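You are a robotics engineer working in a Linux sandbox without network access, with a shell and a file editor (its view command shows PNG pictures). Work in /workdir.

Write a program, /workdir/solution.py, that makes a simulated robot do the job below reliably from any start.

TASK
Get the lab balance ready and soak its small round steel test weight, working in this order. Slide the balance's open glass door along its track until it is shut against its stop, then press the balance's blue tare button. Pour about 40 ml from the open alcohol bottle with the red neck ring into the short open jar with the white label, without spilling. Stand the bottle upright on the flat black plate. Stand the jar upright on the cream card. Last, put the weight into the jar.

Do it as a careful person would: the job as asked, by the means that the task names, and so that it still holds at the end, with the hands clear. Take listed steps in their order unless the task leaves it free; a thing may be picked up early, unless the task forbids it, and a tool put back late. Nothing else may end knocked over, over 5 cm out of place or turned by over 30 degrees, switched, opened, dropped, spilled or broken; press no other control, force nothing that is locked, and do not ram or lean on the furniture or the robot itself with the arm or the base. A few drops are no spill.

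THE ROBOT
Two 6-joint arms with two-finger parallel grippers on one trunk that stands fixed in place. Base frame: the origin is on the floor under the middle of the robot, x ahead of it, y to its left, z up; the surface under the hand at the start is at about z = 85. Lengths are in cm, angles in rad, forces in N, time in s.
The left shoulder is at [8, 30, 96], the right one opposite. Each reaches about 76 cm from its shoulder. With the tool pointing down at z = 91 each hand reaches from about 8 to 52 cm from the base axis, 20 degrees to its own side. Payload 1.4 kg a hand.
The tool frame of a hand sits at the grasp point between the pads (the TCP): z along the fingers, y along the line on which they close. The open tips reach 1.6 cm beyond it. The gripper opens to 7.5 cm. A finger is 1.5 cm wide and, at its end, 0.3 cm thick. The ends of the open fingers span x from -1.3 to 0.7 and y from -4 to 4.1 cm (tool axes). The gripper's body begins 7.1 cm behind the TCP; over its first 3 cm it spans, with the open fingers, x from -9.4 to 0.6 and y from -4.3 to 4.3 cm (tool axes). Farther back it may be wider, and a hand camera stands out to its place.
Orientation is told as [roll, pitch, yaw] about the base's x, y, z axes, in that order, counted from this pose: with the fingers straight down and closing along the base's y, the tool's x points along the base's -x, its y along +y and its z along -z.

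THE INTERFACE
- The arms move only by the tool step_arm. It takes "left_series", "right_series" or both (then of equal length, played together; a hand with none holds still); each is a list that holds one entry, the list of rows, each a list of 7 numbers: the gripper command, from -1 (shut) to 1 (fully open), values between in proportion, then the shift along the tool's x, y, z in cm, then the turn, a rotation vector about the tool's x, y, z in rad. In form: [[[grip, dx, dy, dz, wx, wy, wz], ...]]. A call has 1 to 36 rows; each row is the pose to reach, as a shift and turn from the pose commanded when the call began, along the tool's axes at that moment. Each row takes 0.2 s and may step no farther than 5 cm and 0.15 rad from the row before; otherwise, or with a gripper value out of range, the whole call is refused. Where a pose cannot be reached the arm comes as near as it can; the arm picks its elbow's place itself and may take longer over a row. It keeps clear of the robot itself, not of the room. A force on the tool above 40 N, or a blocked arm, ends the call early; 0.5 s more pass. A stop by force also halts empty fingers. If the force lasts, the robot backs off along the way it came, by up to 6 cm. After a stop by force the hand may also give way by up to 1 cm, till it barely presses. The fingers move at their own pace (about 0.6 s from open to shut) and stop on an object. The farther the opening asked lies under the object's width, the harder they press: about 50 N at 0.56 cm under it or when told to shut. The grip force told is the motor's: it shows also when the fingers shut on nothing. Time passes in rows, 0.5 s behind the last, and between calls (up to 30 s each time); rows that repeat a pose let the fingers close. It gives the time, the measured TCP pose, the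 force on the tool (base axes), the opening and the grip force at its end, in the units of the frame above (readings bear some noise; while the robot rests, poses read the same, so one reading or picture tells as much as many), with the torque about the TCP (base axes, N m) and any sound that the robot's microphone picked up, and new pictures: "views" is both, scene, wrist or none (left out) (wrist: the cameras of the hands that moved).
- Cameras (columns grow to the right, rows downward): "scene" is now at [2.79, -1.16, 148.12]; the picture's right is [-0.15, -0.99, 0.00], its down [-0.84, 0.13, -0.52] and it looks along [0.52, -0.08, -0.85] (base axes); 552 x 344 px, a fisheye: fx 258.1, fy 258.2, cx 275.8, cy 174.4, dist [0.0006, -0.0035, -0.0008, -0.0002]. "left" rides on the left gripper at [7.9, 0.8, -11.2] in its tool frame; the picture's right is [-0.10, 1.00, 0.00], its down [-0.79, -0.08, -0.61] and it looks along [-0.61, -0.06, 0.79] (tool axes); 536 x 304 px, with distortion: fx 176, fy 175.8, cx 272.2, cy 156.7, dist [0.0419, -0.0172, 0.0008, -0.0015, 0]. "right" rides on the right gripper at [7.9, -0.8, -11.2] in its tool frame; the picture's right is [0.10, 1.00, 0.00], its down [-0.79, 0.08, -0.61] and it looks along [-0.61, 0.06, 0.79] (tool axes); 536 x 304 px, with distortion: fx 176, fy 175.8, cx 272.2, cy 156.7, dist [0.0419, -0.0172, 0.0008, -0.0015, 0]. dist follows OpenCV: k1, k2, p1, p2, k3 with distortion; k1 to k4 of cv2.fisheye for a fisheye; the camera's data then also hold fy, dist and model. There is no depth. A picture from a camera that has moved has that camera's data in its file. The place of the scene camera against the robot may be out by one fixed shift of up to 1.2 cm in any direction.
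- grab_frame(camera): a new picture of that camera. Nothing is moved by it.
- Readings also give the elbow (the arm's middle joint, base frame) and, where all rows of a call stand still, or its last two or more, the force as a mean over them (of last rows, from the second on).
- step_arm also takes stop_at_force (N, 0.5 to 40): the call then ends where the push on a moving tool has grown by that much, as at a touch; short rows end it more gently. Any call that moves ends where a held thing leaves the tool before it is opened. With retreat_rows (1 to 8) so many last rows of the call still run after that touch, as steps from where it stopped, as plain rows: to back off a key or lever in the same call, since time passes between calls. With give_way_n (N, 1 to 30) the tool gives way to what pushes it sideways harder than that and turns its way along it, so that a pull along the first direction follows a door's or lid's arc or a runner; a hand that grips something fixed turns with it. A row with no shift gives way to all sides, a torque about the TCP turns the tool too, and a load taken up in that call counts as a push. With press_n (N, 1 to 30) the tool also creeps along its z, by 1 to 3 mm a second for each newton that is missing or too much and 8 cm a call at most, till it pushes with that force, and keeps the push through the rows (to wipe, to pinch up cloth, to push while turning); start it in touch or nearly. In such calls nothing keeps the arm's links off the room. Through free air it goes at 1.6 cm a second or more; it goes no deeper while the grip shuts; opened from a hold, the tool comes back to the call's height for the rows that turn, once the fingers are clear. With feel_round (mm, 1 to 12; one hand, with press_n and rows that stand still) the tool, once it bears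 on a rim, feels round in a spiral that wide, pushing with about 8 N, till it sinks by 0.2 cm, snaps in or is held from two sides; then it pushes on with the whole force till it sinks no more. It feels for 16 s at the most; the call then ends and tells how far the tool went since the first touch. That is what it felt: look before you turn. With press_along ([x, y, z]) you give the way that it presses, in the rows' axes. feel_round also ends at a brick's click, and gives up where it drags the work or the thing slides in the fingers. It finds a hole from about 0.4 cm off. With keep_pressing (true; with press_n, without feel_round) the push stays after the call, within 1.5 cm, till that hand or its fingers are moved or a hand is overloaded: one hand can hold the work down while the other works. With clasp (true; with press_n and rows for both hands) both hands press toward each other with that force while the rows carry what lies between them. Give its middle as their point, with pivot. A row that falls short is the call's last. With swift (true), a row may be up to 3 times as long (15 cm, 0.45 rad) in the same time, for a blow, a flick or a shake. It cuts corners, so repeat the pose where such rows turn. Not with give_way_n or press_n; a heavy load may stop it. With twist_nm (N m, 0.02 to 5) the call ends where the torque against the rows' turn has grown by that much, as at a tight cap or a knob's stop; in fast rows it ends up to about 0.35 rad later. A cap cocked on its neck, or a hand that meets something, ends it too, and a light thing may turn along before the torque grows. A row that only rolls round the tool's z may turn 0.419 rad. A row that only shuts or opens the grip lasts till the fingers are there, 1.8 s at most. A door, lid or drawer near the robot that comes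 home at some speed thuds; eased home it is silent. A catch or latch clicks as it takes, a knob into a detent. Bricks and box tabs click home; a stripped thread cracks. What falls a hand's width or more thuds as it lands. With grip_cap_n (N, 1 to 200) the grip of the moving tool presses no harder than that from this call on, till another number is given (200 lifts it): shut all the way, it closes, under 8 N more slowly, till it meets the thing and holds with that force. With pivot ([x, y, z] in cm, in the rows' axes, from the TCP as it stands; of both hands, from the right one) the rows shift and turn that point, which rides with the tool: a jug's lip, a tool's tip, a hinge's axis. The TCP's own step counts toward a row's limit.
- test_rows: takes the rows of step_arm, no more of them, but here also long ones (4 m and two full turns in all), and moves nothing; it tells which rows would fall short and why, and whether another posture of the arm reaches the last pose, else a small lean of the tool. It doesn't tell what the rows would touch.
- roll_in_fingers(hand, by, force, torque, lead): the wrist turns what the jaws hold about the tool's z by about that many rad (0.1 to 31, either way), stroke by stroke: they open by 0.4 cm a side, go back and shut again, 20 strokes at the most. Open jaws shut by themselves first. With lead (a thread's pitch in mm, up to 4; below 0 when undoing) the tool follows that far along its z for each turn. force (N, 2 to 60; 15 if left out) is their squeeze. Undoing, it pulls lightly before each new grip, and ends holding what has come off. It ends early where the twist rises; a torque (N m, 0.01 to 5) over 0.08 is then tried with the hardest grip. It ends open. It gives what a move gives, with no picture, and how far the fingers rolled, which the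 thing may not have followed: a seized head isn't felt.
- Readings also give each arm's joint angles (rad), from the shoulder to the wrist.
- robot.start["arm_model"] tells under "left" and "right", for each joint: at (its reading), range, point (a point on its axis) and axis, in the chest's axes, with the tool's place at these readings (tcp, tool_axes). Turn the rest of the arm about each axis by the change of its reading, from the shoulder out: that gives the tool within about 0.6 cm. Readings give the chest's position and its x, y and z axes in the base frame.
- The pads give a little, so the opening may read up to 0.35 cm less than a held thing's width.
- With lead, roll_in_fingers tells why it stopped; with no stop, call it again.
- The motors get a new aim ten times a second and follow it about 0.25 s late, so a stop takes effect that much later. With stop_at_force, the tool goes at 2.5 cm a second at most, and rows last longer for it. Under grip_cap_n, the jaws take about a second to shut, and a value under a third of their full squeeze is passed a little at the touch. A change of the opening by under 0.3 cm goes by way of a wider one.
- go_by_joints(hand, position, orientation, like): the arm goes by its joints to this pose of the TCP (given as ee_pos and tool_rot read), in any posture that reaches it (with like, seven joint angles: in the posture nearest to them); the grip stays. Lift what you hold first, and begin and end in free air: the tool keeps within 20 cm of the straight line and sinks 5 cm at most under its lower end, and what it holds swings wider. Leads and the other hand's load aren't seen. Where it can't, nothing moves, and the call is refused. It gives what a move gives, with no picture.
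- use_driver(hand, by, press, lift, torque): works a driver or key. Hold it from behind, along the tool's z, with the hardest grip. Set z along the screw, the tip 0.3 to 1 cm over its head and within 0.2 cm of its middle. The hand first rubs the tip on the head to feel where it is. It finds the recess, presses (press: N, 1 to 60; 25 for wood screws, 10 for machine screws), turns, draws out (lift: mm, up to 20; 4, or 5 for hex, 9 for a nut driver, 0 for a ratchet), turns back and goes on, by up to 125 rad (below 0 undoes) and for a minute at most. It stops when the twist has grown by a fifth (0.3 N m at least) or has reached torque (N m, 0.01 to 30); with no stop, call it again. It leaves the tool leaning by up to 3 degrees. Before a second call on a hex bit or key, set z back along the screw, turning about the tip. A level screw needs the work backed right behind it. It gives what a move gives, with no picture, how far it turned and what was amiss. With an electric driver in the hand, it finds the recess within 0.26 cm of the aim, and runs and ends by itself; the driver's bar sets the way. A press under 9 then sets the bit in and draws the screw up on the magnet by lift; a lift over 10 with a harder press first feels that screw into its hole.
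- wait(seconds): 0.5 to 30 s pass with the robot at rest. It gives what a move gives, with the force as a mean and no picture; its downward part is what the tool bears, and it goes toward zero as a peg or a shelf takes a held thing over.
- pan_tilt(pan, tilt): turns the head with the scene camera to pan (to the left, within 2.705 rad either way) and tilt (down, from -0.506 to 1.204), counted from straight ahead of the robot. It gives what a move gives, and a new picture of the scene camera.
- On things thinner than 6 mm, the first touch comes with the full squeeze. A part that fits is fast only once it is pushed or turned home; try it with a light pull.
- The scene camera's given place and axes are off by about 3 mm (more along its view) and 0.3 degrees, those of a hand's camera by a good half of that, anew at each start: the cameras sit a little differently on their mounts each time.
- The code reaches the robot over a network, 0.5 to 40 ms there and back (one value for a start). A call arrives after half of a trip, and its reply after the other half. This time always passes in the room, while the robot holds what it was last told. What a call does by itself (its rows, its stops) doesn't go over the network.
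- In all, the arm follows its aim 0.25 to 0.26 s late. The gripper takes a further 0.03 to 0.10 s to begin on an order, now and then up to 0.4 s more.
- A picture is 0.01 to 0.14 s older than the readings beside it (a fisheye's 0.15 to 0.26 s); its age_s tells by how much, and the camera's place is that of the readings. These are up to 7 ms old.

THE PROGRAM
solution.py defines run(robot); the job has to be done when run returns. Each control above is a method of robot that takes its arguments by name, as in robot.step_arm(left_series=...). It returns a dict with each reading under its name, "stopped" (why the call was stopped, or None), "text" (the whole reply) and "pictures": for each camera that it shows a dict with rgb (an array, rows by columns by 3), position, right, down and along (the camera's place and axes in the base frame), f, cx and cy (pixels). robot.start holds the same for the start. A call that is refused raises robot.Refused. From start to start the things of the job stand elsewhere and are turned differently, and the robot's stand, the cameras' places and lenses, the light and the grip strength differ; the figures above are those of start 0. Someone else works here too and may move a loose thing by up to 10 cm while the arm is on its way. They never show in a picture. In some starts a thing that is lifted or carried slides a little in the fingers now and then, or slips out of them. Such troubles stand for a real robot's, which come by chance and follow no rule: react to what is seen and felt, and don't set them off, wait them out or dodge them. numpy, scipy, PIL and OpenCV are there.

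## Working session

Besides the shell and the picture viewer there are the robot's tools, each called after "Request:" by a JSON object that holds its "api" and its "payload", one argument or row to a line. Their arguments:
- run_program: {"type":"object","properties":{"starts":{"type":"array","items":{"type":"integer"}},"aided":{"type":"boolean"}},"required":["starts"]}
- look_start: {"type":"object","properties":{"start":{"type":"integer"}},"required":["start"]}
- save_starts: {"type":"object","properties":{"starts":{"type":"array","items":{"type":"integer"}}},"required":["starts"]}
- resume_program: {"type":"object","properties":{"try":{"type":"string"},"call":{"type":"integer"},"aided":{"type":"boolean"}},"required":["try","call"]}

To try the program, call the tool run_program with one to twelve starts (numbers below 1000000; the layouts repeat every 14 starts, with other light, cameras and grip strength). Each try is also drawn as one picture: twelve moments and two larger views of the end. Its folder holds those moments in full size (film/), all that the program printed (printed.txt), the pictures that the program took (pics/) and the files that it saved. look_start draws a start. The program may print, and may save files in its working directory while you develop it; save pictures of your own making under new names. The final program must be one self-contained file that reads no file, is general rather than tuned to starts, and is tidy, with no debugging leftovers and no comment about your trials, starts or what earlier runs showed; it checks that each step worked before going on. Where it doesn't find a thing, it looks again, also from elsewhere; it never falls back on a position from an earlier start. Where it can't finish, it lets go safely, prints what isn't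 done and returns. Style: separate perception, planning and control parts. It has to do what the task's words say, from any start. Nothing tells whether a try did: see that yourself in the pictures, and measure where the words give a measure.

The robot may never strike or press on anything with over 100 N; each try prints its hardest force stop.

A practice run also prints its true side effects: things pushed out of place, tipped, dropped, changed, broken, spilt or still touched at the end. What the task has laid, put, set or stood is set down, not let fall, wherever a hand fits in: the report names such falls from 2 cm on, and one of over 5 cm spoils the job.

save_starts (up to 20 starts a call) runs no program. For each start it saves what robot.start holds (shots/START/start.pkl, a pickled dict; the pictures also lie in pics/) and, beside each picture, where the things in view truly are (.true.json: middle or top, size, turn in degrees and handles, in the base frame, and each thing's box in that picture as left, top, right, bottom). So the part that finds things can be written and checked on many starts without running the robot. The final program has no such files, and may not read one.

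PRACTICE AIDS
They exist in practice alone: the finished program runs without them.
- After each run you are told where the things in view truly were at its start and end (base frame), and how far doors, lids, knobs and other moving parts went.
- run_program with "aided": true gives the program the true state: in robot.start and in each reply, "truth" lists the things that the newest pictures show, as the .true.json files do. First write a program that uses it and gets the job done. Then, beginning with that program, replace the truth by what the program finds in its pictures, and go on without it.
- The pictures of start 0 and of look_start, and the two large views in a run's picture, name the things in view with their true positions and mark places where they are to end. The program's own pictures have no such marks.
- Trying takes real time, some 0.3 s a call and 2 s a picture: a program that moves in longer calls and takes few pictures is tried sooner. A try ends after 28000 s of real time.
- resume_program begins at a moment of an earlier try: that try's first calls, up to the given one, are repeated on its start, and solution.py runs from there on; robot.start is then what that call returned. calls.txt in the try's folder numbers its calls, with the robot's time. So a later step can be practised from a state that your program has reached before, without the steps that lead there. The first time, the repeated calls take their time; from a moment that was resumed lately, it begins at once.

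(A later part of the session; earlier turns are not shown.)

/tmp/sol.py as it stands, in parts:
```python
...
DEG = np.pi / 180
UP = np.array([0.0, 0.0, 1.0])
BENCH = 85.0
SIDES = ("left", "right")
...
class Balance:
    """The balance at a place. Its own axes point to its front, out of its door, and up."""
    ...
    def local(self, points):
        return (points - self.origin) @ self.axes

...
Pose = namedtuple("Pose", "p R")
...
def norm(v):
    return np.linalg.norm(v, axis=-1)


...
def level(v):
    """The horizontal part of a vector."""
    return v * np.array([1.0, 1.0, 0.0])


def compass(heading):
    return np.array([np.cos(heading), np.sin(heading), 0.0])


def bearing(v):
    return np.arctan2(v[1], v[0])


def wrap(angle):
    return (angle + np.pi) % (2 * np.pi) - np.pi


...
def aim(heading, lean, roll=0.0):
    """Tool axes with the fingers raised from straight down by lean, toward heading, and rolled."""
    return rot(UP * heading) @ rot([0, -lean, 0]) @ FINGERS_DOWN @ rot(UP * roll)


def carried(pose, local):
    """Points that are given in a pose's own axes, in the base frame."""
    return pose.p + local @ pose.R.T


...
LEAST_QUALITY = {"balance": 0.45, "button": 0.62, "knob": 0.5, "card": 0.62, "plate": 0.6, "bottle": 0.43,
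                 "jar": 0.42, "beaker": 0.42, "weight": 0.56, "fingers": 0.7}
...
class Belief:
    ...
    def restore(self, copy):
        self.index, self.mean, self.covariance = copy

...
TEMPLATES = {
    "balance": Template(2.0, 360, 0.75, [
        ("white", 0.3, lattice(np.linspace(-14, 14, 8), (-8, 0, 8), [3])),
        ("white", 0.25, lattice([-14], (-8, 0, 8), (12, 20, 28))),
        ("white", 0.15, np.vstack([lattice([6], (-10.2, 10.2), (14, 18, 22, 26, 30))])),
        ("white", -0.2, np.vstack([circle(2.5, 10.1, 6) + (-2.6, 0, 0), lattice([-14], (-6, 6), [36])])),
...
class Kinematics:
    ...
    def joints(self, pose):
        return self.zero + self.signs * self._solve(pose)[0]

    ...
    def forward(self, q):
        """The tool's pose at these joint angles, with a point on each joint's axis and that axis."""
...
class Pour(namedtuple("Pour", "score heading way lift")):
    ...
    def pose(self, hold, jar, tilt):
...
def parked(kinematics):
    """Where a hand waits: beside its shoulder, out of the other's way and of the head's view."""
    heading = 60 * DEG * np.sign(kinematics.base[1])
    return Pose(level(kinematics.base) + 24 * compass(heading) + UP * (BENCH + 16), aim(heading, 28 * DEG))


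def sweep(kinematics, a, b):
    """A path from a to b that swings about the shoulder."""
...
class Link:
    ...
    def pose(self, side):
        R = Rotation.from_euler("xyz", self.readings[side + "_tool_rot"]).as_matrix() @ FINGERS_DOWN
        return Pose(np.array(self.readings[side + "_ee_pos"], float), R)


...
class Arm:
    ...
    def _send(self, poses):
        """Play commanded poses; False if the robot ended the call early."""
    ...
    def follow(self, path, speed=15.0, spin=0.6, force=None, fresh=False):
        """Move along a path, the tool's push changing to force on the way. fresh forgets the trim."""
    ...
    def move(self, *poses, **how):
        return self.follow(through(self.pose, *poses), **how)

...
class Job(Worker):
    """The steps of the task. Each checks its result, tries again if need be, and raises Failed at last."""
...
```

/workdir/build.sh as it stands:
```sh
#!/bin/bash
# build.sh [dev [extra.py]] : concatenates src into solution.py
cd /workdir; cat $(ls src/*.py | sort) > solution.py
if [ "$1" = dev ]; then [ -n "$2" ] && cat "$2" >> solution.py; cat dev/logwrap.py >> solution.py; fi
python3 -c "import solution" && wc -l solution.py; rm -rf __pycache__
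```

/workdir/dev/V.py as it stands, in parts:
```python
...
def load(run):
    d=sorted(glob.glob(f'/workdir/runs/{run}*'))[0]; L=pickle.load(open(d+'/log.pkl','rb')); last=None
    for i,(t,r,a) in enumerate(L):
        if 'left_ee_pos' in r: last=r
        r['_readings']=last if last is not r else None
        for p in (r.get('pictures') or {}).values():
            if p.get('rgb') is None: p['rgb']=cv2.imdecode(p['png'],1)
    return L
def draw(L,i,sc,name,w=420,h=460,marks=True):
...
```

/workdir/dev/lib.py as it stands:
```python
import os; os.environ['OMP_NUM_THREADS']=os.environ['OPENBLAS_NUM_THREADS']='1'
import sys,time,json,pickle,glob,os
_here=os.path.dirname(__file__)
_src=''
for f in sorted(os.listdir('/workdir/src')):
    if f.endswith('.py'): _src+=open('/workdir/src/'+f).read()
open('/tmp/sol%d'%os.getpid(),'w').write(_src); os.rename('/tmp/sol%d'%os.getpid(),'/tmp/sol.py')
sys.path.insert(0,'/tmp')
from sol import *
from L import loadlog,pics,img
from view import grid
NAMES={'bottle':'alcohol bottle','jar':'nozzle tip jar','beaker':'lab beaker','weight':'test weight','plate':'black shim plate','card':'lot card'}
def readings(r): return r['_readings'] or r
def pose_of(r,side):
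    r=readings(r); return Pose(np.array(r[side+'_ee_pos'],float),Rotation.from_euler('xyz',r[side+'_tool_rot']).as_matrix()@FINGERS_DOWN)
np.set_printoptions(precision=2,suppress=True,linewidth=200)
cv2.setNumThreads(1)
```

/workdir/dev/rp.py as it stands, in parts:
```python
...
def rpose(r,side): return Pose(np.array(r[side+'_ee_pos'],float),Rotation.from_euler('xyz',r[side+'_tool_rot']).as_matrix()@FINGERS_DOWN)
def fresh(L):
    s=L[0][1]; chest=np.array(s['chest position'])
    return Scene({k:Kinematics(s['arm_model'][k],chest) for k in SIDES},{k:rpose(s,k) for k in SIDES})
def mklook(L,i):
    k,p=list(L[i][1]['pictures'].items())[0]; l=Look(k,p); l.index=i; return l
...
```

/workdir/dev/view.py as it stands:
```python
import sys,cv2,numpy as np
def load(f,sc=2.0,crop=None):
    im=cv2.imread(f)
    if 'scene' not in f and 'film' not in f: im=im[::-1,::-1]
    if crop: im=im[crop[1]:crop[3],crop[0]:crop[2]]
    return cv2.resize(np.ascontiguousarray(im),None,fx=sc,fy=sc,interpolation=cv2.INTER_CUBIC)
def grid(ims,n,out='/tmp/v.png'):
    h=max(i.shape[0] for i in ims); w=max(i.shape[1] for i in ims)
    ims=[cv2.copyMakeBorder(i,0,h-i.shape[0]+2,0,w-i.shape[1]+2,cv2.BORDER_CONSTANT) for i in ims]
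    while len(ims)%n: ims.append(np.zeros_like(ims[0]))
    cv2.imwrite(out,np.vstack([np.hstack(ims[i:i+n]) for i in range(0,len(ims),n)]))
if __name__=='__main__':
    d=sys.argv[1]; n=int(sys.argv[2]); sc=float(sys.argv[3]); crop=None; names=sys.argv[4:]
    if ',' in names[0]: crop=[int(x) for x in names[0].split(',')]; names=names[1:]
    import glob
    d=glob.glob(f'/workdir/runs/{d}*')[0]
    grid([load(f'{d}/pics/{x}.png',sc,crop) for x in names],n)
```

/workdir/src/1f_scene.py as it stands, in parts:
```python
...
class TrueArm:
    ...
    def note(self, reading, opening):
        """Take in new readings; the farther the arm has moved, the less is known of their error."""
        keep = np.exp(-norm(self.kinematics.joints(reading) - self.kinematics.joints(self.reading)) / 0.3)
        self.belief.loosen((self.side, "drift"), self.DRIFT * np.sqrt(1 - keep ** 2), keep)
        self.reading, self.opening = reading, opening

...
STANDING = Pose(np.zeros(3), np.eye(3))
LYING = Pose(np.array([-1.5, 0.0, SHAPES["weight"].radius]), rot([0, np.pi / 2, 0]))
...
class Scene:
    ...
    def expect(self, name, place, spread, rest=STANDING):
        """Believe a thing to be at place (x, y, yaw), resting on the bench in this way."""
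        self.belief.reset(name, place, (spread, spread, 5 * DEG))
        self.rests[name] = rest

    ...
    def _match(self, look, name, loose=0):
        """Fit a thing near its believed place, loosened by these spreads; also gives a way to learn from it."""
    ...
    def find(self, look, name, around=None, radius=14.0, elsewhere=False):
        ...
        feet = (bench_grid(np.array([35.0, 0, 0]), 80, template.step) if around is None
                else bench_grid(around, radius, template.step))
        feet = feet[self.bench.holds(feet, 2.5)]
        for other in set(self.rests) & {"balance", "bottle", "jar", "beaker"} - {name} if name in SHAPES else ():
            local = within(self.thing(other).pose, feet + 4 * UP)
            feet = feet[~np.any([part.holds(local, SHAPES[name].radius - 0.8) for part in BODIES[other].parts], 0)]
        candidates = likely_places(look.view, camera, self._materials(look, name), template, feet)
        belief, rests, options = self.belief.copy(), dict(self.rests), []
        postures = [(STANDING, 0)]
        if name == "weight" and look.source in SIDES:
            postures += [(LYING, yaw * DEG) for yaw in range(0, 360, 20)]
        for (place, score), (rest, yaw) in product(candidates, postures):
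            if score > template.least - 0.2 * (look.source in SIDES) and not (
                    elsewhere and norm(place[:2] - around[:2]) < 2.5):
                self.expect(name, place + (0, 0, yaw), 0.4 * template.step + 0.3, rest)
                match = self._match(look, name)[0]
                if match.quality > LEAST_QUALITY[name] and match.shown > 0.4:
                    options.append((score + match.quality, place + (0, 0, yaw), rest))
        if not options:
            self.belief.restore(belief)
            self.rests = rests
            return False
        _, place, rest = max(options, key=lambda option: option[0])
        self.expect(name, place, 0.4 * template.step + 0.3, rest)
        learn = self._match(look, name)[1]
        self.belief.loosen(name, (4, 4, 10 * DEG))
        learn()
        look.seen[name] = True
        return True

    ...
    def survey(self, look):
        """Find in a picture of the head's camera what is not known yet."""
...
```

```bash
cd /workdir; cat > dev/x_fric.py <<'E'

def run(robot):
    job = Job(robot); out = []
    for side in SIDES:
        arm = job.arms[side]; K = arm.kinematics; sg = 1 if side == 'left' else -1
        start = level(arm.pose.p)
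        arm.move(Pose(start + UP * (BENCH + 12.5), arm.pose.R), Pose(start + (-10, 0, BENCH + 16), aim(0, 28 * DEG)), speed=18.0)
        arm.follow(sweep(K, arm.pose, parked(K)), speed=18.0)
        h = sg * 75 * DEG
        for reach, lean, z in ((26, 28, 22), (42, 45, 24), (58, 58, 22), (66, 70, 20)):
            goal = Pose(level(K.base) + reach * compass(h) + UP * (BENCH + z), aim(h, lean * DEG))
            arm.follow(sweep(K, arm.pose, goal), speed=18.0)
            q0 = K.joints(arm.command); s = 0
            for k, (d, n) in enumerate([(2.5, 6), (.3, 3), (.3, 3), (.3, 1), (.3, 1), (0, 5), (-2.5, 6), (-.3, 3), (-.3, 3), (-.3, 1), (-.3, 1), (0, 5)]):
                qs = q0 + (s + d * np.arange(1, n + 1)[:, None] / n) * DEG * np.array([1, -1, 1, 1, 1, 1]); s += d
                arm._send([K.forward(q)[0] for q in qs])
                q = K.joints(arm.true.reading); tool, pts, ax = K.forward(q)
                out.append((side, reach, k, (K.joints(arm.command) - q) / DEG * np.array([1, -1, 1, 1, 1, 1]), np.cross(ax, carried(tool, np.array([-3, 0, -12.])) - pts) @ -UP, q))
        arm.follow(sweep(K, arm.pose, parked(K)), speed=18.0)
    import pickle; pickle.dump(out, open('fric.pkl', 'wb'))
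E
./build.sh dev dev/x_fric.py
```

```text
2216 solution.py
```

Request:
{"api": "run_program", "payload": {
  "starts": [0,1],
  "aided": true
}}

```text
start 0: the program ran to its end; ended at 145 s after 110 calls; force stops 0; side effects: none; picture: runs/012_start0/film.png
truly, at the start (base frame, cm): lab balance side door middle [70.1, 0.9, 104.2], slid to 10.8 (shut 0.0, open 10.8); alcohol bottle middle [55.9, -15.9, 91.4], turned 14.0 degrees; nozzle tip jar middle [49.6, 17.3, 89.4], turned -38.0 degrees; black shim plate middle [48.3, -8.5, 85.1], turned -114.0 degrees; lot card middle [45.3, 6.9, 85.0], turned -70.0 degrees; test weight middle [43.1, 34.9, 86.8], turned 108.0 degrees; lab beaker middle [56.0, -25.0, 89.7], turned -90.0 degrees; nozzle tip middle [50.0, -46.0, 86.5], turned -90.0 degrees; sponge middle [61.0, -41.0, 86.6]; curing box cord middle [70.8, 44.4, 85.8]; lid middle [75.0, -25.0, 85.8], turned -90.0 degrees; curing box plug middle [75.8, 40.0, 90.2], turned -90.0 degrees; balance pan middle [73.6, 15.2, 94.3], turned -150.0 degrees; lab balance middle [72.3, 17.5, 100.5], turned -150.0 degrees; degreaser spray bottle middle [77.0, -47.0, 96.2], turned 110.0 degrees; pre-inked stamp middle [50.0, 70.0, 88.7], turned -90.0 degrees
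truly, at the end (base frame, cm): lab balance side door middle [70.1, 0.9, 104.2], slid to 10.8 (shut 0.0, open 10.8); alcohol bottle middle [55.9, -15.9, 91.4], turned 14.0 degrees; nozzle tip jar middle [49.6, 17.3, 89.4], turned -38.0 degrees; black shim plate middle [48.3, -8.5, 85.1], turned -114.0 degrees; lot card middle [45.3, 6.9, 85.0], turned -70.0 degrees; test weight middle [43.1, 34.9, 86.8], turned 108.0 degrees; nozzle tip middle [50.0, -46.0, 86.5], turned -90.0 degrees; nozzle tip middle [50.0, -43.0, 86.5], turned -90.0 degrees; nozzle tip middle [50.0, -40.0, 86.5], turned -90.0 degrees; nozzle tip middle [50.0, -37.0, 86.5], turned -90.0 degrees; pre-inked stamp middle [50.0, 70.0, 88.7], turned -90.0 degrees
truly, parts that move: lab balance side door slides from 0 (shut) to 108 (open) mm: 108 at the start, 108 to 108 on the way, 108 at the end; white print button slides from 0 (shut) to 4 (open) mm: -0 at the start, -0 to -0 on the way, -0 at the end
calls 110 pics 3 cpu 2

start 1: the program ran to its end; ended at 143 s after 110 calls; force stops 0; side effects: none; picture: runs/012_start1/film.png
truly, at the start (base frame, cm): lab balance side door middle [75.1, -4.1, 104.2], slid to 10.8 (shut 0.0, open 10.8); alcohol bottle middle [66.4, -15.8, 91.4], turned 99.0 degrees; nozzle tip jar middle [58.0, 14.0, 89.4], turned -90.0 degrees; black shim plate middle [51.9, -16.8, 85.1], turned -112.0 degrees; lot card middle [48.7, 9.3, 85.0], turned -80.0 degrees; test weight middle [50.7, 29.8, 86.8], turned -45.0 degrees; lab beaker middle [61.0, -30.0, 89.7], turned -90.0 degrees; nozzle tip middle [55.0, -48.0, 86.5], turned -90.0 degrees; nozzle tip middle [55.0, -51.0, 86.5], turned -90.0 degrees; sponge middle [66.0, -46.0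, 86.6]; curing box cord middle [75.8, 39.4, 85.8]; pre-inked stamp middle [55.0, 65.0, 88.7], turned -90.0 degrees; curing box plug middle [80.8, 35.0, 90.2], turned -90.0 degrees; lid middle [80.0, -30.0, 85.8], turned -90.0 degrees; balance pan middle [78.6, 10.2, 94.3], turned -150.0 degrees
truly, at the end (base frame, cm): lab balance side door middle [75.1, -4.1, 104.2], slid to 10.8 (shut 0.0, open 10.8); alcohol bottle middle [66.4, -15.8, 91.4], turned 99.0 degrees; nozzle tip jar middle [58.0, 14.0, 89.4], turned -90.0 degrees; black shim plate middle [51.9, -16.8, 85.1], turned -112.0 degrees; lot card middle [48.7, 9.3, 85.0], turned -80.0 degrees; test weight middle [50.7, 29.8, 86.8], turned -45.0 degrees; nozzle tip middle [55.0, -51.0, 86.5], turned -90.0 degrees; nozzle tip middle [55.0, -48.0, 86.5], turned -90.0 degrees; nozzle tip middle [55.0, -45.0, 86.5], turned -90.0 degrees; pre-inked stamp middle [55.0, 65.0, 88.7], turned -90.0 degrees; nozzle tip middle [55.0, -42.0, 86.5], turned -90.0 degrees
truly, parts that move: lab balance side door slides from 0 (shut) to 108 (open) mm: 108 at the start, 108 to 108 on the way, 108 at the end
calls 110 pics 3 cpu 2
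```

```bash
cd /workdir; cat > /tmp/a.py <<'E'
import pickle,numpy as np
np.set_printoptions(precision=2,suppress=True,linewidth=200,floatmode='fixed',sign=' ')
for run in ('012_start0','012_start1'):
    O=pickle.load(open(f'runs/{run}/fric.pkl','rb'))
    for b in range(0,len(O),12):
        E=np.array([o[3] for o in O[b:b+12]])
        up,dn=E[1:5].mean(0),E[7:11].mean(0)
        print(O[b][0][0],O[b][1],'lever',O[b][4][1:4].round(),'band',(up-dn)/2,'bias',(up+dn)/2)
for b in (24,):
    for o in O[b:b+12]: print(o[2],o[3])
E
python3 /tmp/a.py
```

```text
l 26 lever [ 20.00  28.00   4.00] band [ 0.24  0.19  0.40  0.39  0.44  0.27] bias [-0.08 -0.07 -0.14  0.06  0.00  0.01]
l 42 lever [ 33.00  32.00   7.00] band [ 0.25  0.40  0.22  0.43  0.38  0.34] bias [-0.08 -0.06 -0.13  0.03 -0.05  0.04]
l 58 lever [ 47.00  34.00   9.00] band [ 0.21  0.67  0.15  0.39  0.31  0.39] bias [-0.05  0.06 -0.13  0.06 -0.05 -0.05]
l 66 lever [ 53.00  36.00  11.00] band [ 0.24  0.81  0.10  0.29  0.30  0.32] bias [-0.07 -0.04 -0.28  0.15  0.04 -0.04]
r 26 lever [ 20.00  28.00   4.00] band [ 0.30  0.24  0.35  0.48  0.46  0.35] bias [ 0.15 -0.02 -0.18  0.05  0.15  0.11]
r 42 lever [ 33.00  32.00   7.00] band [ 0.20  0.35  0.11  0.54  0.34  0.33] bias [ 0.11  0.05 -0.18 -0.06  0.13 -0.02]
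r 58 lever [ 47.00  34.00   9.00] band [ 0.23  0.70  0.10  0.33  0.33  0.34] bias [ 0.11  0.09 -0.23  0.07  0.13 -0.01]
r 66 lever [ 52.00  36.00  11.00] band [ 0.76  0.92  0.23  1.95 -0.17  0.89] bias [-0.36 -1.20 -0.58 -1.81 -0.13 -0.36]
l 26 lever [ 20.00  28.00   4.00] band [ 0.29  0.19  0.26  0.50  0.46  0.27] bias [ 0.06  0.11 -0.06  0.05  0.04  0.10]
l 42 lever [ 33.00  32.00   7.00] band [ 0.15  0.35  0.14  0.44  0.21  0.18] bias [ 0.05  0.10 -0.06 -0.05  0.01  0.10]
l 58 lever [ 46.00  34.00   9.00] band [ 0.27  0.57 -0.04  0.44  0.45  0.20] bias [-0.05  0.17 -0.02 -0.17 -0.11 -0.01]
l 66 lever [ 53.00  36.00  11.00] band [ 0.23  0.81  0.25  0.49  0.37  0.32] bias [ 0.05  0.10 -0.17  0.01  0.11  0.08]
r 26 lever [ 20.00  28.00   4.00] band [ 0.31  0.09  0.23  0.48  0.43  0.22] bias [ 0.04 -0.01 -0.18  0.10 -0.07  0.06]
r 42 lever [ 33.00  32.00   7.00] band [ 0.24  0.39  0.27  0.42  0.32  0.26] bias [ 0.04  0.09 -0.12  0.09  0.01  0.06]
r 58 lever [ 47.00  34.00   9.00] band [ 0.30  0.70  0.13  0.46  0.45  0.29] bias [ 0.03  0.16  0.00 -0.05  0.06  0.02]
r 66 lever [ 53.00  36.00  11.00] band [ 0.20  0.76  0.06  0.30  0.34  0.32] bias [ 0.05  0.13 -0.16  0.10 -0.03  0.06]
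0 [ 0.11  0.61 -0.21  0.06  0.27  0.48]
1 [ 0.28  0.82  0.08  0.27  0.31  0.42]
2 [ 0.27  0.60 -0.40  0.26  0.42  0.02]
3 [ 0.18  0.79  0.08  0.32  0.42  0.20]
4 [ 0.17  0.74 -0.01  0.24  0.20  0.13]
5 [ 0.16  0.76  0.06  0.18  0.19  0.12]
6 [-0.29 -0.59 -0.52 -0.35 -0.68 -0.24]
7 [-0.28 -0.60 -0.41 -0.48 -0.62 -0.12]
8 [-0.37 -0.44 -0.01 -0.67 -0.58 -0.27]
9 [-0.33 -0.53 -0.00 -0.49 -0.50 -0.15]
10 [-0.30 -0.05  0.50 -0.80 -0.52 -0.28]
11 [-0.29 -0.16  0.26 -0.57 -0.51 -0.27]
```

```bash
cd /workdir; cat > /tmp/a.py <<'E'
import pickle,numpy as np
np.set_printoptions(precision=2,suppress=True,linewidth=200,floatmode='fixed',sign=' ')
A=[]
for run in ('012_start0','012_start1'):
    O=pickle.load(open(f'runs/{run}/fric.pkl','rb'))
    for b in range(0,len(O),12):
        if not (run[-1]=='0' and b==84): A.append(np.array([o[3] for o in O[b:b+12]]))
A=np.array(A); reach=[26,42,58,66,26,42,58]+[26,42,58,66]*2; reach=np.array(reach)
for j in (0,1,2,3,4,5):
    print('joint',j)
    for r in ((26,42,58,66) if j in (1,2) else (0,)):
        sel=(reach==r)|(r==0); print(' ',r,'mean',A[sel][:,:,j].mean(0),'sd',A[sel][:,:,j].std(0).mean().round(2))
print('step scatter',np.diff(A,axis=1)[:,[1,2,3,7,8,9]].reshape(-1,6).std(0),'hold',np.diff(A,axis=1)[:,[4,10]].reshape(-1,6).std(0))
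D=np.diff(A,axis=1)[:,[1,2,3,7,8,9]].reshape(-1,6); print(np.corrcoef(D.T))
d=np.diff(A,axis=1); print('lag1',[np.corrcoef(np.r_[d[:,1,j],d[:,2,j],d[:,7,j],d[:,8,j]],np.r_[d[:,2,j],d[:,3,j],d[:,8,j],d[:,9,j]])[0,1].round(2) for j in range(6)])
E
python3 /tmp/a.py
```

```text
joint 0
  0 mean [ 0.29  0.28  0.30  0.26  0.23  0.21 -0.22 -0.23 -0.25 -0.21 -0.19 -0.19] sd 0.12
joint 1
  26 mean [ 0.21  0.23  0.22  0.18  0.10  0.11 -0.25 -0.19 -0.04 -0.24 -0.23 -0.21] sd 0.11
  42 mean [ 0.48  0.47  0.48  0.32  0.38  0.36 -0.42 -0.44 -0.25 -0.32 -0.29 -0.28] sd 0.12
  58 mean [ 0.67  0.78  0.77  0.75  0.82  0.82 -0.59 -0.58 -0.59 -0.56 -0.41 -0.42] sd 0.12
  66 mean [ 0.75  0.87  0.87  0.86  0.85  0.84 -0.76 -0.65 -0.79 -0.82 -0.65 -0.63] sd 0.11
joint 2
  26 mean [ 0.18  0.22  0.25  0.12  0.07  0.06 -0.53 -0.45 -0.42 -0.48 -0.45 -0.41] sd 0.12
  42 mean [ 0.15  0.12  0.15 -0.04  0.04  0.00 -0.49 -0.51 -0.21 -0.27 -0.26 -0.24] sd 0.16
  58 mean [-0.16  0.02 -0.11  0.01  0.03  0.04 -0.41 -0.21 -0.21 -0.21 -0.08 -0.09] sd 0.2
  66 mean [-0.20 -0.04 -0.10 -0.08 -0.05 -0.05 -0.17 -0.14 -0.37 -0.53 -0.33 -0.28] sd 0.18
joint 3
  0 mean [ 0.56  0.47  0.42  0.50  0.43  0.43 -0.50 -0.32 -0.38 -0.37 -0.52 -0.51] sd 0.21
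joint 4
  0 mean [ 0.41  0.41  0.42  0.41  0.35  0.36 -0.40 -0.34 -0.38 -0.35 -0.33 -0.36] sd 0.18
joint 5
  0 mean [ 0.38  0.38  0.34  0.30  0.29  0.26 -0.29 -0.23 -0.28 -0.27 -0.26 -0.27] sd 0.13
step scatter [ 0.13  0.19  0.26  0.30  0.21  0.19] hold [ 0.04  0.05  0.08  0.09  0.07  0.08]
[[ 1.00 -0.13 -0.05  0.01  0.84  0.33]
 [-0.13  1.00  0.83 -0.50 -0.29 -0.21]
 [-0.05  0.83  1.00 -0.48 -0.13 -0.08]
 [ 0.01 -0.50 -0.48  1.00  0.24  0.38]
 [ 0.84 -0.29 -0.13  0.24  1.00  0.38]
 [ 0.33 -0.21 -0.08  0.38  0.38  1.00]]
lag1 [np.float64(-0.23), np.float64(-0.65), np.float64(-0.58), np.float64(-0.55), np.float64(-0.3), np.float64(-0.57)]
```

```bash
cd /workdir
for s in 4 12 13; do echo == $s; grep -E "door|survey|find bal" runs/011_start$s/log.txt | grep -v "^.\{4\}!!.*stops so far: [0-9]*'\]" | sed 's/shut_door\///; s/align/a/' | cut -c1-150 | head -19; done
```

```text
== 4
  6   find balance scene True None [77.08 22.48 85.  ] 0.0 [0.55 1.  ]
  6 survey/head_pictures S car+88 pla+81 jar+66 wei+82 bot+66 bal+54 bea+72 but!56 kno+93 | car[-0.1  0.2] pla[0.  0.2] bot[-0.2  0.4] jar[0.3 0.1] we
  8 ready L fin+97 wei+73 jar+64 car+85 pla+65 bal?45 bot+58 bea+52 but!57 | d 0.12 4.6 | car[-0.2  0.1] pla[-0.1  0.1] bot[-0.4  0.2] jar[ 0.1 -0. ] 
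 10 ready L fin+83 jar+43 car+95 pla+66 bal+48 bot+60 bea+52 but!44 kno+91 | d 0.12 0.4 | car[-0.2 -0. ] pla[-0.1 -0.1] bot[-0.4  0. ] jar[ 0.1 -0.1] 
 14 _push_door:1915/a L fin+91 bal+49 kno+68 | d 0.44 0.5 |  gap 11.61 10.8
 16 _push_door:1916/a L fin+90 bal+54 kno+55 | d 0.18 0.1 |  gap 11.65 10.8
 21 _push_door:1918/a L bal+51 kno+72 | d 0.10 0.1 |  gap 11.72 10.8
 25 _push_door:1918/a L bal+57 kno+67 | d 0.13 0.1 |  gap 11.71 10.8
 29 _push_door:1918/a L bal+50 kno+73 | d 0.07 0.0 |  gap 11.71 10.8
 31 _push_door:1923 L bal?26 | d 0.01 0.1 |  gap 2.91 2.85
 37 _push_door:1932 L fin+81 bal?44 kno!49 | d 0.01 0.1 |  gap 0.00 0.71
 38 _push_door:1932 S car+86 pla+80 bot+69 bal+51 bea+65 but!41 | car[-0.2 -0. ] pla[-0.1 -0.1] bot[-0.5 -0. ] gap 0.00 0.71
 40 _push_door:1936 S car+86 pla+78 jar+69 wei+82 bot+64 bal+49 bea+69 but!38 kno+78 | car[-0.2 -0. ] pla[-0.1 -0.1] bot[-0.4 -0. ] jar[ 0.1 -0.1] wei
 40   door False
 43 _push_door:1915/a L fin+78 bal!37 kno+65 | d 0.14 0.1 |  gap 1.77 0.71
 46 _push_door:1915/a L fin+80 bal!41 kno+83 | d 0.13 0.0 |  gap 1.79 0.71
 49 _push_door:1916/a L fin+87 bal!39 kno+74 | d 0.07 0.0 |  gap 1.75 0.71
 52 _push_door:1918/a L bal!28 kno+91 | d 0.09 0.0 |  gap 1.71 0.71
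 58 _push_door:1932 L fin+82 bal!40 kno+88 | d 0.16 0.1 |  gap 1.05 0.0
== 12
  6   find balance scene True None [81.14  8.28 85.  ] 0.0 [0.62 1.  ]
  6 survey/head_pictures S jar+59 car+96 pla+81 wei+72 bot+64 bal+65 bea+69 but+69 kno+94 | car[-0.3  0.7] pla[-0.3  0.8] bot[-0.5  0.8] jar[0.2 0.7] 
  8 ready R fin+93 pla+94 car+86 bot+69 jar?46 bal+61 bea+54 | d 1.21 2.6 | car[0.3 0.2] pla[0.4 0.1] bot[0.3 0.1] gap 11.42 10.8
 10 ready R fin+86 pla+91 car+91 bot+67 jar+57 bal+74 bea+49 kno+89 | d 0.20 0.3 | car[0.2 0.1] pla[0.4 0.1] bot[0.2 0.1] jar[0.7 0.2] gap 11.37 10.8
 14 _push_door:1915/a R fin+89 bal+53 kno+82 | d 0.54 0.6 |  gap 11.28 10.8
 16 _push_door:1915/a R fin+89 bal!44 kno+88 | d 0.03 0.0 |  gap 11.26 10.8
 18 _push_door:1916/a R fin+81 bal!44 kno+90 | d 0.06 0.1 |  gap 11.25 10.8
 21 _push_door:1918/a R bal+48 kno+80 | d 0.12 0.1 |  gap 11.32 10.8
 23 _push_door:1923 R bal+53 | d 0.17 0.1 |  gap 2.25 1.62
 24 !! _push_door:1924 None ['heard: thud']
 29 _push_door:1932 R fin+78 bal+59 kno+89 | d 0.23 0.1 |  gap 0.67 -0.0
 29   door False
 32 _push_door:1915/a R fin+80 bal+46 kno+94 | d 0.14 0.1 |  gap 0.62 -0.0
 34 _push_door:1916/a R fin+71 bal+52 kno+89 | d 0.09 0.1 |  gap 0.60 -0.0
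 38 _push_door:1918/a R bal+57 kno+80 | d 0.09 0.1 |  gap 0.59 -0.0
 44 _push_door:1932 R fin+83 bal+54 kno+93 | d 0.19 0.1 |  gap 0.65 -0.0
 44   door False
 47 _push_door:1915/a R fin+82 bal+70 kno+90 | d 0.05 0.0 |  gap 0.56 -0.0
 49 _push_door:1916/a R fin+74 bal+64 kno+93 | d 0.12 0.1 |  gap 0.49 -0.0
== 13
  6   find balance scene True None [ 69.6  -44.69  85.  ] 0.0 [0.61 1.  ]
  6 survey/head_pictures S car+92 pla+65 jar+70 wei+83 bot+55 bal+62 but+74 kno+90 | car[0.1 0. ] pla[ 0.4 -0. ] bot[0.1 0.3] jar[ 0.4 -0.2] wei[-0.3 
  8 ready R fin+92 pla+93 car+95 bot+63 jar!32 wei+71 bal+62 | d 0.39 2.6 | car[ 0.2 -0. ] pla[ 0.3 -0.1] bot[0.2 0.1] wei[-0.3 -0.3] gap 11.04 10.8
 10 ready R fin+97 car?99 bot+68 jar+54 bal+70 wei+83 kno+85 | d 0.21 0.2 | bot[0.1 0.1] jar[ 0.2 -0.2] wei[-0.1 -0.4] gap 11.21 10.8
 14 _push_door:1915/a R fin+91 bal+49 kno+73 | d 0.22 0.2 |  gap 11.24 10.8
 16 _push_door:1916/a R fin+87 bal+63 kno+87 | d 0.15 0.1 |  gap 11.26 10.8
 21 _push_door:1918/a R bal+54 kno+81 | d 0.16 0.1 |  gap 11.28 10.8
 24 _push_door:1918/a R bal+58 kno+76 | d 0.05 0.1 |  gap 11.29 10.8
 26 _push_door:1923 R bal+55 kno+96 | d 0.15 0.2 |  gap 2.15 1.67
 27 !! _push_door:1924 None ['heard: thud']
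 32 _push_door:1932 R fin+77 bal+57 kno+94 | d 0.08 0.1 |  gap 0.46 0.0
 32   door False
 36 _push_door:1915/a R fin+76 bal+50 kno+93 | d 0.05 0.0 |  gap 0.52 0.0
 38 _push_door:1916/a R fin+75 bal+55 kno+94 | d 0.08 0.1 |  gap 0.59 0.0
 41 _push_door:1918/a R bal+51 kno+92 | d 0.08 0.0 |  gap 0.62 0.0
 47 _push_door:1932 R fin+77 bal+57 kno+96 | d 0.06 0.1 |  gap 0.40 0.0
 47   door False
 50 _push_door:1915/a R fin+76 bal+57 kno+98 | d 0.12 0.0 |  gap 0.48 0.0
 54 _push_door:1916/a R fin+74 bal+59 kno+94 | d 0.08 0.0 |  gap 0.50 0.0
```

```bash
cd /workdir/dev; cat g1.py | head -40; cat > /tmp/a.py <<'E'
import sys; sys.path.insert(0,'/workdir/dev')
from rp import *
ims=[]
for run in ('011_start4','011_start12','011_start13','011_start1','011_start2','011_start8'):
    L=load(run); T={t['name']:t for t in L[6][1]['truth']}; b=T['lab balance']
    for i in (6,10):
        e=L[i][1]['est']; p=Pose(*e['things']['balance']); print(run,i,'est',p.p[:2].round(2),(bearing(p.R[:,0])/DEG).round(1),'true',b['centre'],b.get('turn'),b.get('size'), 'local err',(p.R.T@(p.p-b['centre']))[:2].round(2))
    if len(ims)<4: ims.append(draw(L,6,4,'balance',600,600))
grid(ims,2)
E
python3 /tmp/a.py
```

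```text
# camera pose from truth-placed things, each picture on its own -> /tmp/cams.pkl
from lib import *
from v2 import truth_balance
RUNS=['008_start0']+['009_start%d'%i for i in (1,2,3,4,5,6,7,8,9,11,12,13)]
def ll(run):
    import L as LL
    d=f'/workdir/runs/{run}'
    L=pickle.load(open(d+'/log.pkl','rb')); last=None
    for i,(t,r,a) in enumerate(L):
        if 'left_ee_pos' in r: last=r
        r['_readings']=last if last is not r else None
        for p in (r.get('pictures') or {}).values():
            if p.get('rgb') is None: p['rgb']=cv2.imdecode(p['png'],1)
    return L
def truth_poses(r,b):
    out={}
    for th in r.get('truth',[]):
        for k,n in NAMES.items():
            if th['name']==n and th['tilt']==0 and abs(th['foot_top_z'][0]-85)<.35:
                out[k]=Pose(np.r_[th['centre'][:2],th['foot_top_z'][0]],rot(UP*th['yaw']*DEG))
        if th['name']=='lab balance side door': out['knob']=Pose(b.place([-th['now'],0,0]),b.axes)
    out['balance']=out['button']=Pose(b.origin,b.axes)
    return out
def overlay(im,view,cam,body,pose,sc,col,hidden=None):
    P,T=body.outline(within(pose,cam.p),int(np.clip(view.focal[0]/norm(carried(pose,body.middle)-cam.p)*body.size*(5+4*len(body.rings))/3,30,300))); P=carried(pose,P)
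    if hidden: P=P[~hidden(P)]
    for q in ((view.pixels(within(cam,P))+.5)*sc-.5)*16:
        if abs(q).max()<1e5: cv2.circle(im,(int(q[0]),int(q[1])),int(10+2*sc),col,-1,cv2.LINE_AA,4)
def big(view,sc): return cv2.resize(view.rgb[...,::-1].copy(),None,fx=sc,fy=sc,interpolation=cv2.INTER_CUBIC)
def cut(im,view,px,sc,w,h):
    c=((px+.5)*sc).astype(int); im=cv2.copyMakeBorder(im,h,h,w,w,cv2.BORDER_CONSTANT)
    c=np.clip(c,0,view.size*sc).astype(int)
    im=im[c[1]+h//2:c[1]+h//2+h,c[0]+w//2:c[0]+w//2+w]
    return np.ascontiguousarray(im if view.fisheye else im[::-1,::-1])
def one(p,k,r,b,name,pose):
    v=View(p); E=Edges(v); tool=pose_of(r,k); hand=hand_body(readings(r)[k+'_opening'])
    eye=within(tool,v.pose.p); ends=E.segments()
    far=within(tool,v.pose.p+30*v.sights(ends.mean(1))@v.pose.R.T)
    ends=ends[~hand.covers(eye,far,0.4)]
    C=np.diag(np.array([3,3,3,.01,.01])*DEG)**2Traceback (most recent call last):
  File "/tmp/a.py", line 5, in <module>
    L=load(run); T={t['name']:t for t in L[6][1]['truth']}; b=T['lab balance']
                                                              ~^^^^^^^^^^^^^^^
KeyError: 'lab balance'
```

View /tmp/v.png

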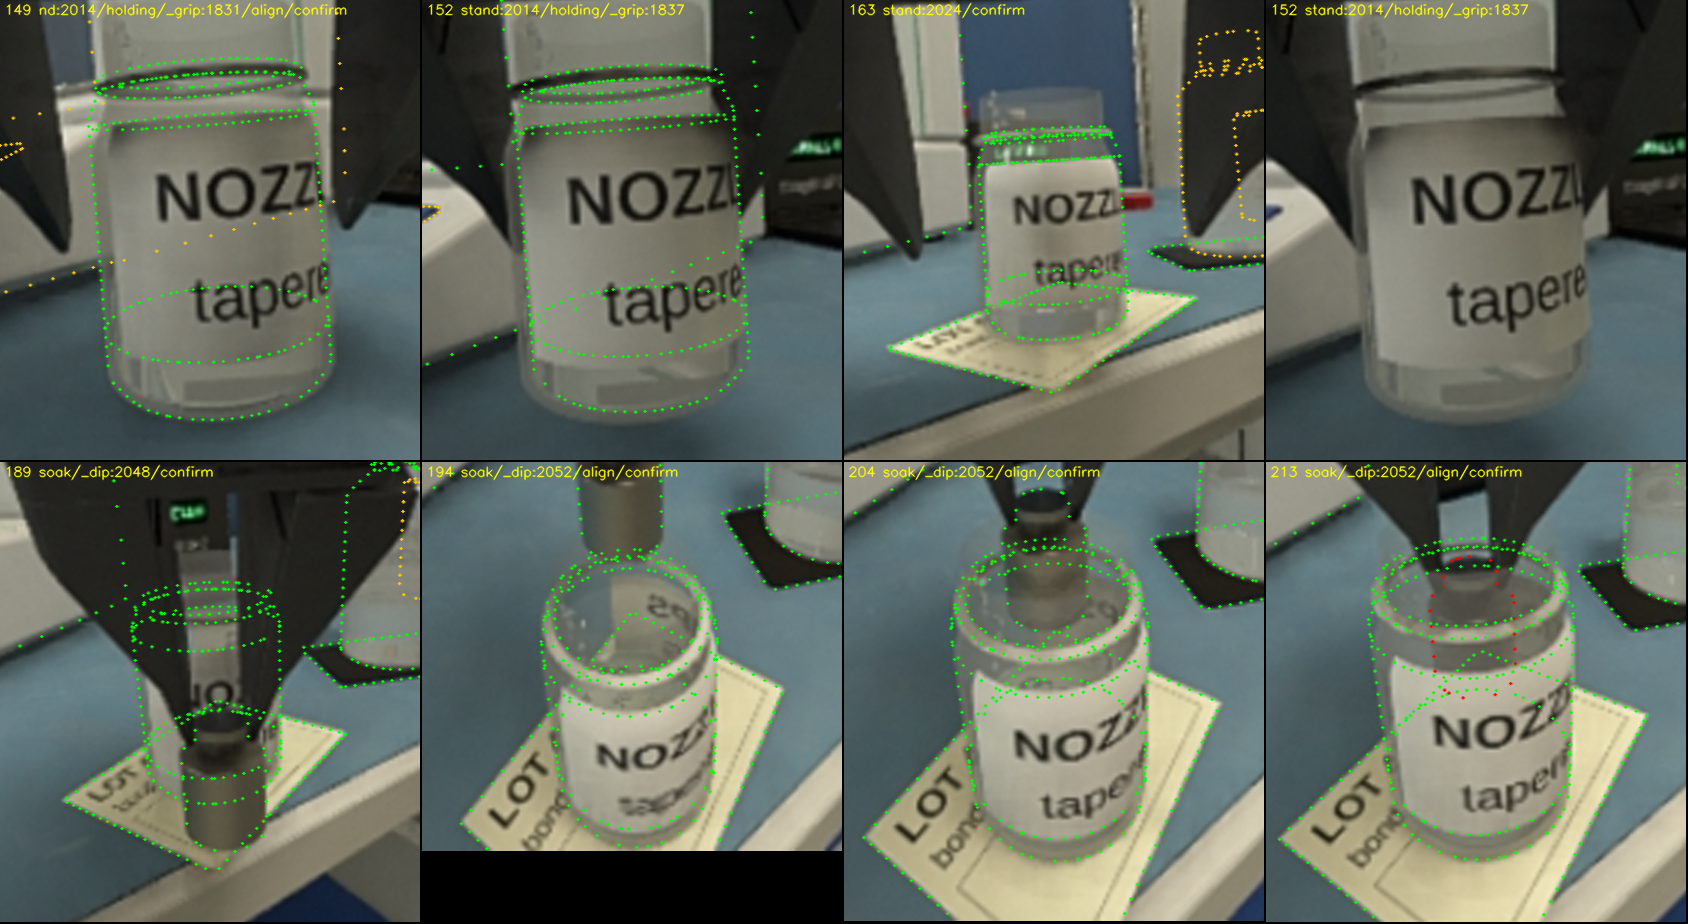

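```bash
cd /workdir/dev; grep -n "def truth_balance" -A10 v2.py; cat > /tmp/a.py <<'E'
import sys; sys.path.insert(0,'/workdir/dev')
from rp import *
ims=[]
for run in ('011_start4','011_start12','011_start13','011_start1','011_start2','011_start8'):
    L=load(run); T={t['name']:t for l in L[:12] for t in l[1].get('truth',[])}; print(run,[ (n,t.get('size')) for n,t in T.items() if 'balance' in n and 'button' not in n])
    if len(ims)<4: ims.append(draw(L,6,4,'balance',600,600))
grid(ims,2)
E
python3 /tmp/a.py
```

```text
2:def truth_balance(L):
3-    for t,r,a in L:
4-        for th in r.get('truth',[]):
5-            if th['name']=='lab balance':
6-                yaw=np.radians(th['yaw']+270); return Balance(th['centre'][0],th['centre'][1],wrap(yaw))
7-def draw(view,curves,sc,crop=None,col=(0,255,0),dots=False):
8-    im=cv2.resize(view.rgb[...,::-1].copy(),None,fx=sc,fy=sc,interpolation=cv2.INTER_CUBIC)
9-    for P in curves:
10-        uv=(((view.project(P)+.5)*sc-.5)*16).clip(-1e5,1e5).astype(np.int32)
11-        if dots:
12-            for q in uv: cv2.circle(im,tuple(int(x) for x in q),14,col,-1,cv2.LINE_AA,4)
011_start4 [('lab balance side door', None), ('balance pan', [9.0, 9.0, 1.6]), ('lab balance', [21.0, 33.0, 31.0])]
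011_start12 [('lab balance side door', None)]
011_start13 [('lab balance side door', None), ('balance pan', [9.0, 9.0, 1.6]), ('lab balance', [21.0, 33.0, 31.0])]
011_start1 [('lab balance side door', None), ('balance pan', [9.0, 9.0, 1.6])]
011_start2 [('lab balance side door', None)]
011_start8 [('lab balance side door', None), ('balance pan', [9.0, 9.0, 1.6]), ('lab balance', [21.0, 33.0, 31.0])]
```

View /tmp/v.png

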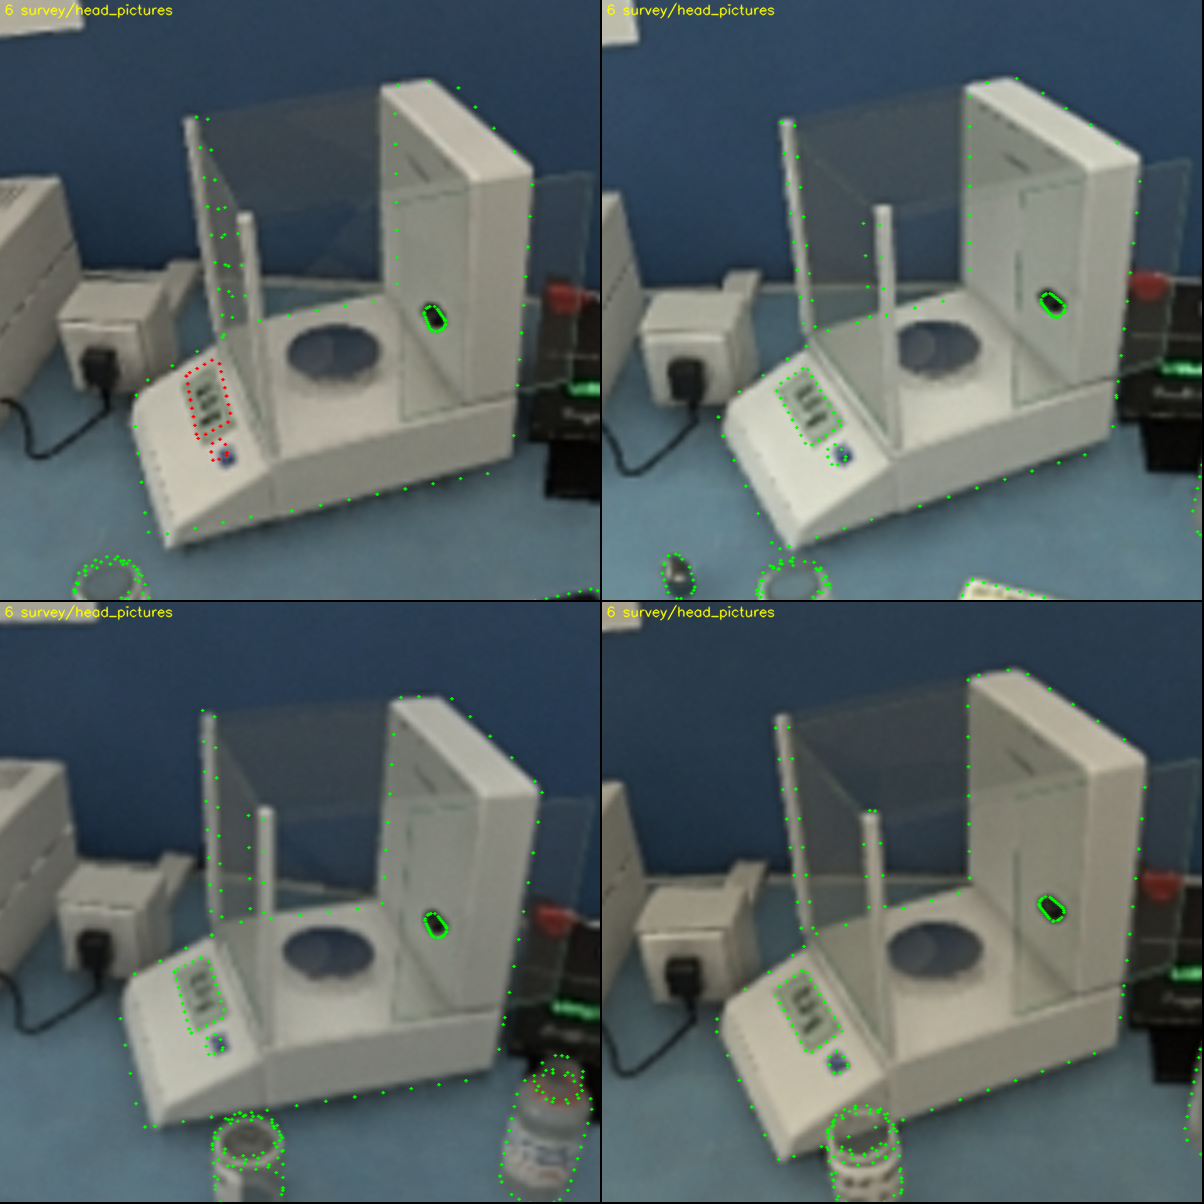

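```bash
cd /workdir; python3 - <<'E'
import re
p='src/1f_scene.py'; s=open(p).read()
old=s[s.index("        postures = [(STANDING, 0)]\n"):s.index("        learn = self._match(look, name)[1]\n")]
new='''        postures = [(STANDING, yaw * DEG) for yaw in (range(-12, 13, 3) if template.span else [0])]
        if name == "weight" and look.source in SIDES:
            postures += [(LYING, yaw * DEG) for yaw in range(0, 360, 20)]
        for (place, score), (rest, yaw) in product(candidates, postures):
            if score > template.least - 0.2 * (look.source in SIDES) and not (
                    elsewhere and norm(place[:2] - around[:2]) < 2.5):
                self.expect(name, place + (0, 0, yaw), 0.4 * template.step + 0.3, rest)
                match = self._match(look, name)[0]
                if match.quality > LEAST_QUALITY[name] and match.shown > 0.4:
                    options.append((score + match.quality, place + (0, 0, yaw), rest))
        if not options:
            self.belief.restore(belief)
            self.rests = rests
            return False
        _, place, rest = max(options, key=lambda option: option[0])
        self.expect(name, place, 0.4 * template.step + 0.3, rest)
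'''
s=s.replace(old,new); open(p,'w').write(s)
E
cat > dev/s1.py <<'E'
# offline survey over all logged runs: balance error
from rp import *
import time
from multiprocessing import Pool
def one(run):
    L=load(run+'/') if 0 else ll(run); tb=None
    for t,r,a in L:
        for th in r.get('truth',[]):
            if th['name']=='lab balance side door' and tb is None: door=th
            if th['name']=='lab balance' and tb is None: tb=Balance(th['centre'][0],th['centre'][1],wrap(np.radians(th['yaw']+270)))
    idx=[i for i,(t,r,a) in enumerate(L[:14]) if i and 'scene' in (r.get('pictures') or {})]
    i=idx[1] if len(idx)>1 and run>'010' else idx[0]
    sc=fresh(L); r=L[i][1]['_readings'] or L[i][1]
    for k,a in sc.arms.items(): a.note(rpose(r,k),7.5)
    look=mklook(L,i); t=time.time(); sc.survey(look); b=sc.belief['balance']
    out='%-12s %d q %.2f but %.2f gap %.2f t %.0f'%(run,i,sc._match(look,'balance')[0].quality,sc._match(look,'button')[0].quality,sc.belief['gap'][0],time.time()-t)
    if tb: out+=' err %s %.1f'%(tb.local(np.r_[b[:2],85])[:2].round(2),wrap(b[2]-tb.yaw)/DEG)
    return out+' missing %s'%(set(TEMPLATES)-set(sc.rests) or '')
runs=sorted(os.path.basename(os.path.dirname(p)) for p in glob.glob('/workdir/runs/*/log.pkl') if os.path.basename(os.path.dirname(p))>='008' and os.path.basename(os.path.dirname(p)).startswith(tuple(sys.argv[1:])))
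with Pool(2) as P:
    for o in P.imap(one,runs): print(o)
E
cd dev; grep -n "^import\|^from" lib.py; OMP_NUM_THREADS=1 python3 s1.py 008 009 010 011 012 2>&1 | tail -30
```

```text
1:import os; os.environ['OMP_NUM_THREADS']=os.environ['OPENBLAS_NUM_THREADS']='1'
2:import sys,time,json,pickle,glob,os
9:from sol import *
10:from L import loadlog,pics,img
11:from view import grid
009_start11  5 q 0.91 but 0.91 gap 10.78 t 10 err [-0.09  0.29] -0.0 missing 
009_start12  5 q 0.92 but 0.89 gap 10.77 t 10 err [ 0.44 -0.19] -0.2 missing 
009_start13  5 q 0.92 but 0.94 gap 10.74 t 8 err [-0.17 -0.56] 0.4 missing 
009_start2   5 q 0.94 but 0.89 gap 10.82 t 8 err [-0.37 -0.33] 0.1 missing 
009_start3   5 q 0.93 but 0.96 gap 10.76 t 9 err [-0.74  0.  ] 0.3 missing 
009_start4   5 q 0.92 but 0.96 gap 10.77 t 10 err [-0.16 -0.37] -0.2 missing 
multiprocessing.pool.RemoteTraceback: 
"""
Traceback (most recent call last):
  File "/workdir/dev/s1.py", line 15, in one
    look=mklook(L,i); t=time.time(); sc.survey(look); b=sc.belief['balance']
                                                        ~~~~~~~~~^^^^^^^^^^^
  File "/tmp/sol.py", line 545, in __getitem__
    return self.mean[self.index[name]]
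                     ~~~~~~~~~~^^^^^^
KeyError: 'balance'
"""

The above exception was the direct cause of the following exception:

Traceback (most recent call last):
  File "/workdir/dev/s1.py", line 21, in <module>
    for o in P.imap(one,runs): print(o)
             ~~~~~~^^^^^^^^^^
KeyError: 'balance'
```

```bash
cd /workdir/dev; ls ../runs/*/log.pkl | wc -l; python3 - <<'E'
s=open('s1.py').read()
s=s.replace("b=sc.belief['balance']\n","\n    if 'balance' not in sc.rests: return run+' NO BALANCE %s'%idx\n    b=sc.belief['balance']\n")
s=s.replace("idx[1] if len(idx)>1 and run>'010' else idx[0]","idx[1] if len(idx)>1 and run>'010' else 5 if 5 in idx else idx[0]")
open('s1.py','w').write(s)
E
python3 s1.py 009_start5 009_start6 009_start7 009_start8 009_start9 010 011 2>&1 | tail -30; ls ../runs/009_start1 ../runs/008_start0
```

```text
27
009_start5 NO BALANCE [5, 6, 7, 8]
009_start6   5 q 0.93 but 0.95 gap 10.80 t 14 err [-0.7  -0.64] 0.0 missing 
009_start7   5 q 0.95 but 0.91 gap 10.74 t 12 err [0.38 0.11] 0.4 missing 
009_start8   5 q 0.93 but 0.92 gap 10.81 t 10 err [ 0.5  -0.99] 0.1 missing 
009_start9   5 q 0.90 but 0.93 gap 10.80 t 6 err [0.31 0.48] -0.1 missing 
010_start0   6 q 0.92 but 0.93 gap 10.84 t 6 err [-0.13 -0.02] 0.3 missing 
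011_start1   6 q 0.93 but 0.91 gap 10.75 t 6 err [-0.41  0.2 ] 0.2 missing 
011_start12  6 q 0.95 but 0.92 gap 10.78 t 6 err [ 0.38 -0.34] -0.1 missing 
011_start13  6 q 0.91 but 0.93 gap 10.74 t 4 err [-0.13 -0.62] 0.4 missing 
011_start2   6 q 0.94 but 0.96 gap 10.79 t 7 err [-0.33 -0.32] 0.1 missing 
011_start4   6 q 0.92 but 0.95 gap 10.76 t 7 err [-0.05 -0.44] -0.0 missing 
011_start8   6 q 0.93 but 0.93 gap 10.82 t 10 err [ 0.42 -1.09] 0.0 missing 
../runs/008_start0:
calls.txt
film
film.png
log.pkl
pics
printed.txt
solution.py

../runs/009_start1:
calls.txt
film
film.png
log.pkl
pics
printed.txt
solution.py
```

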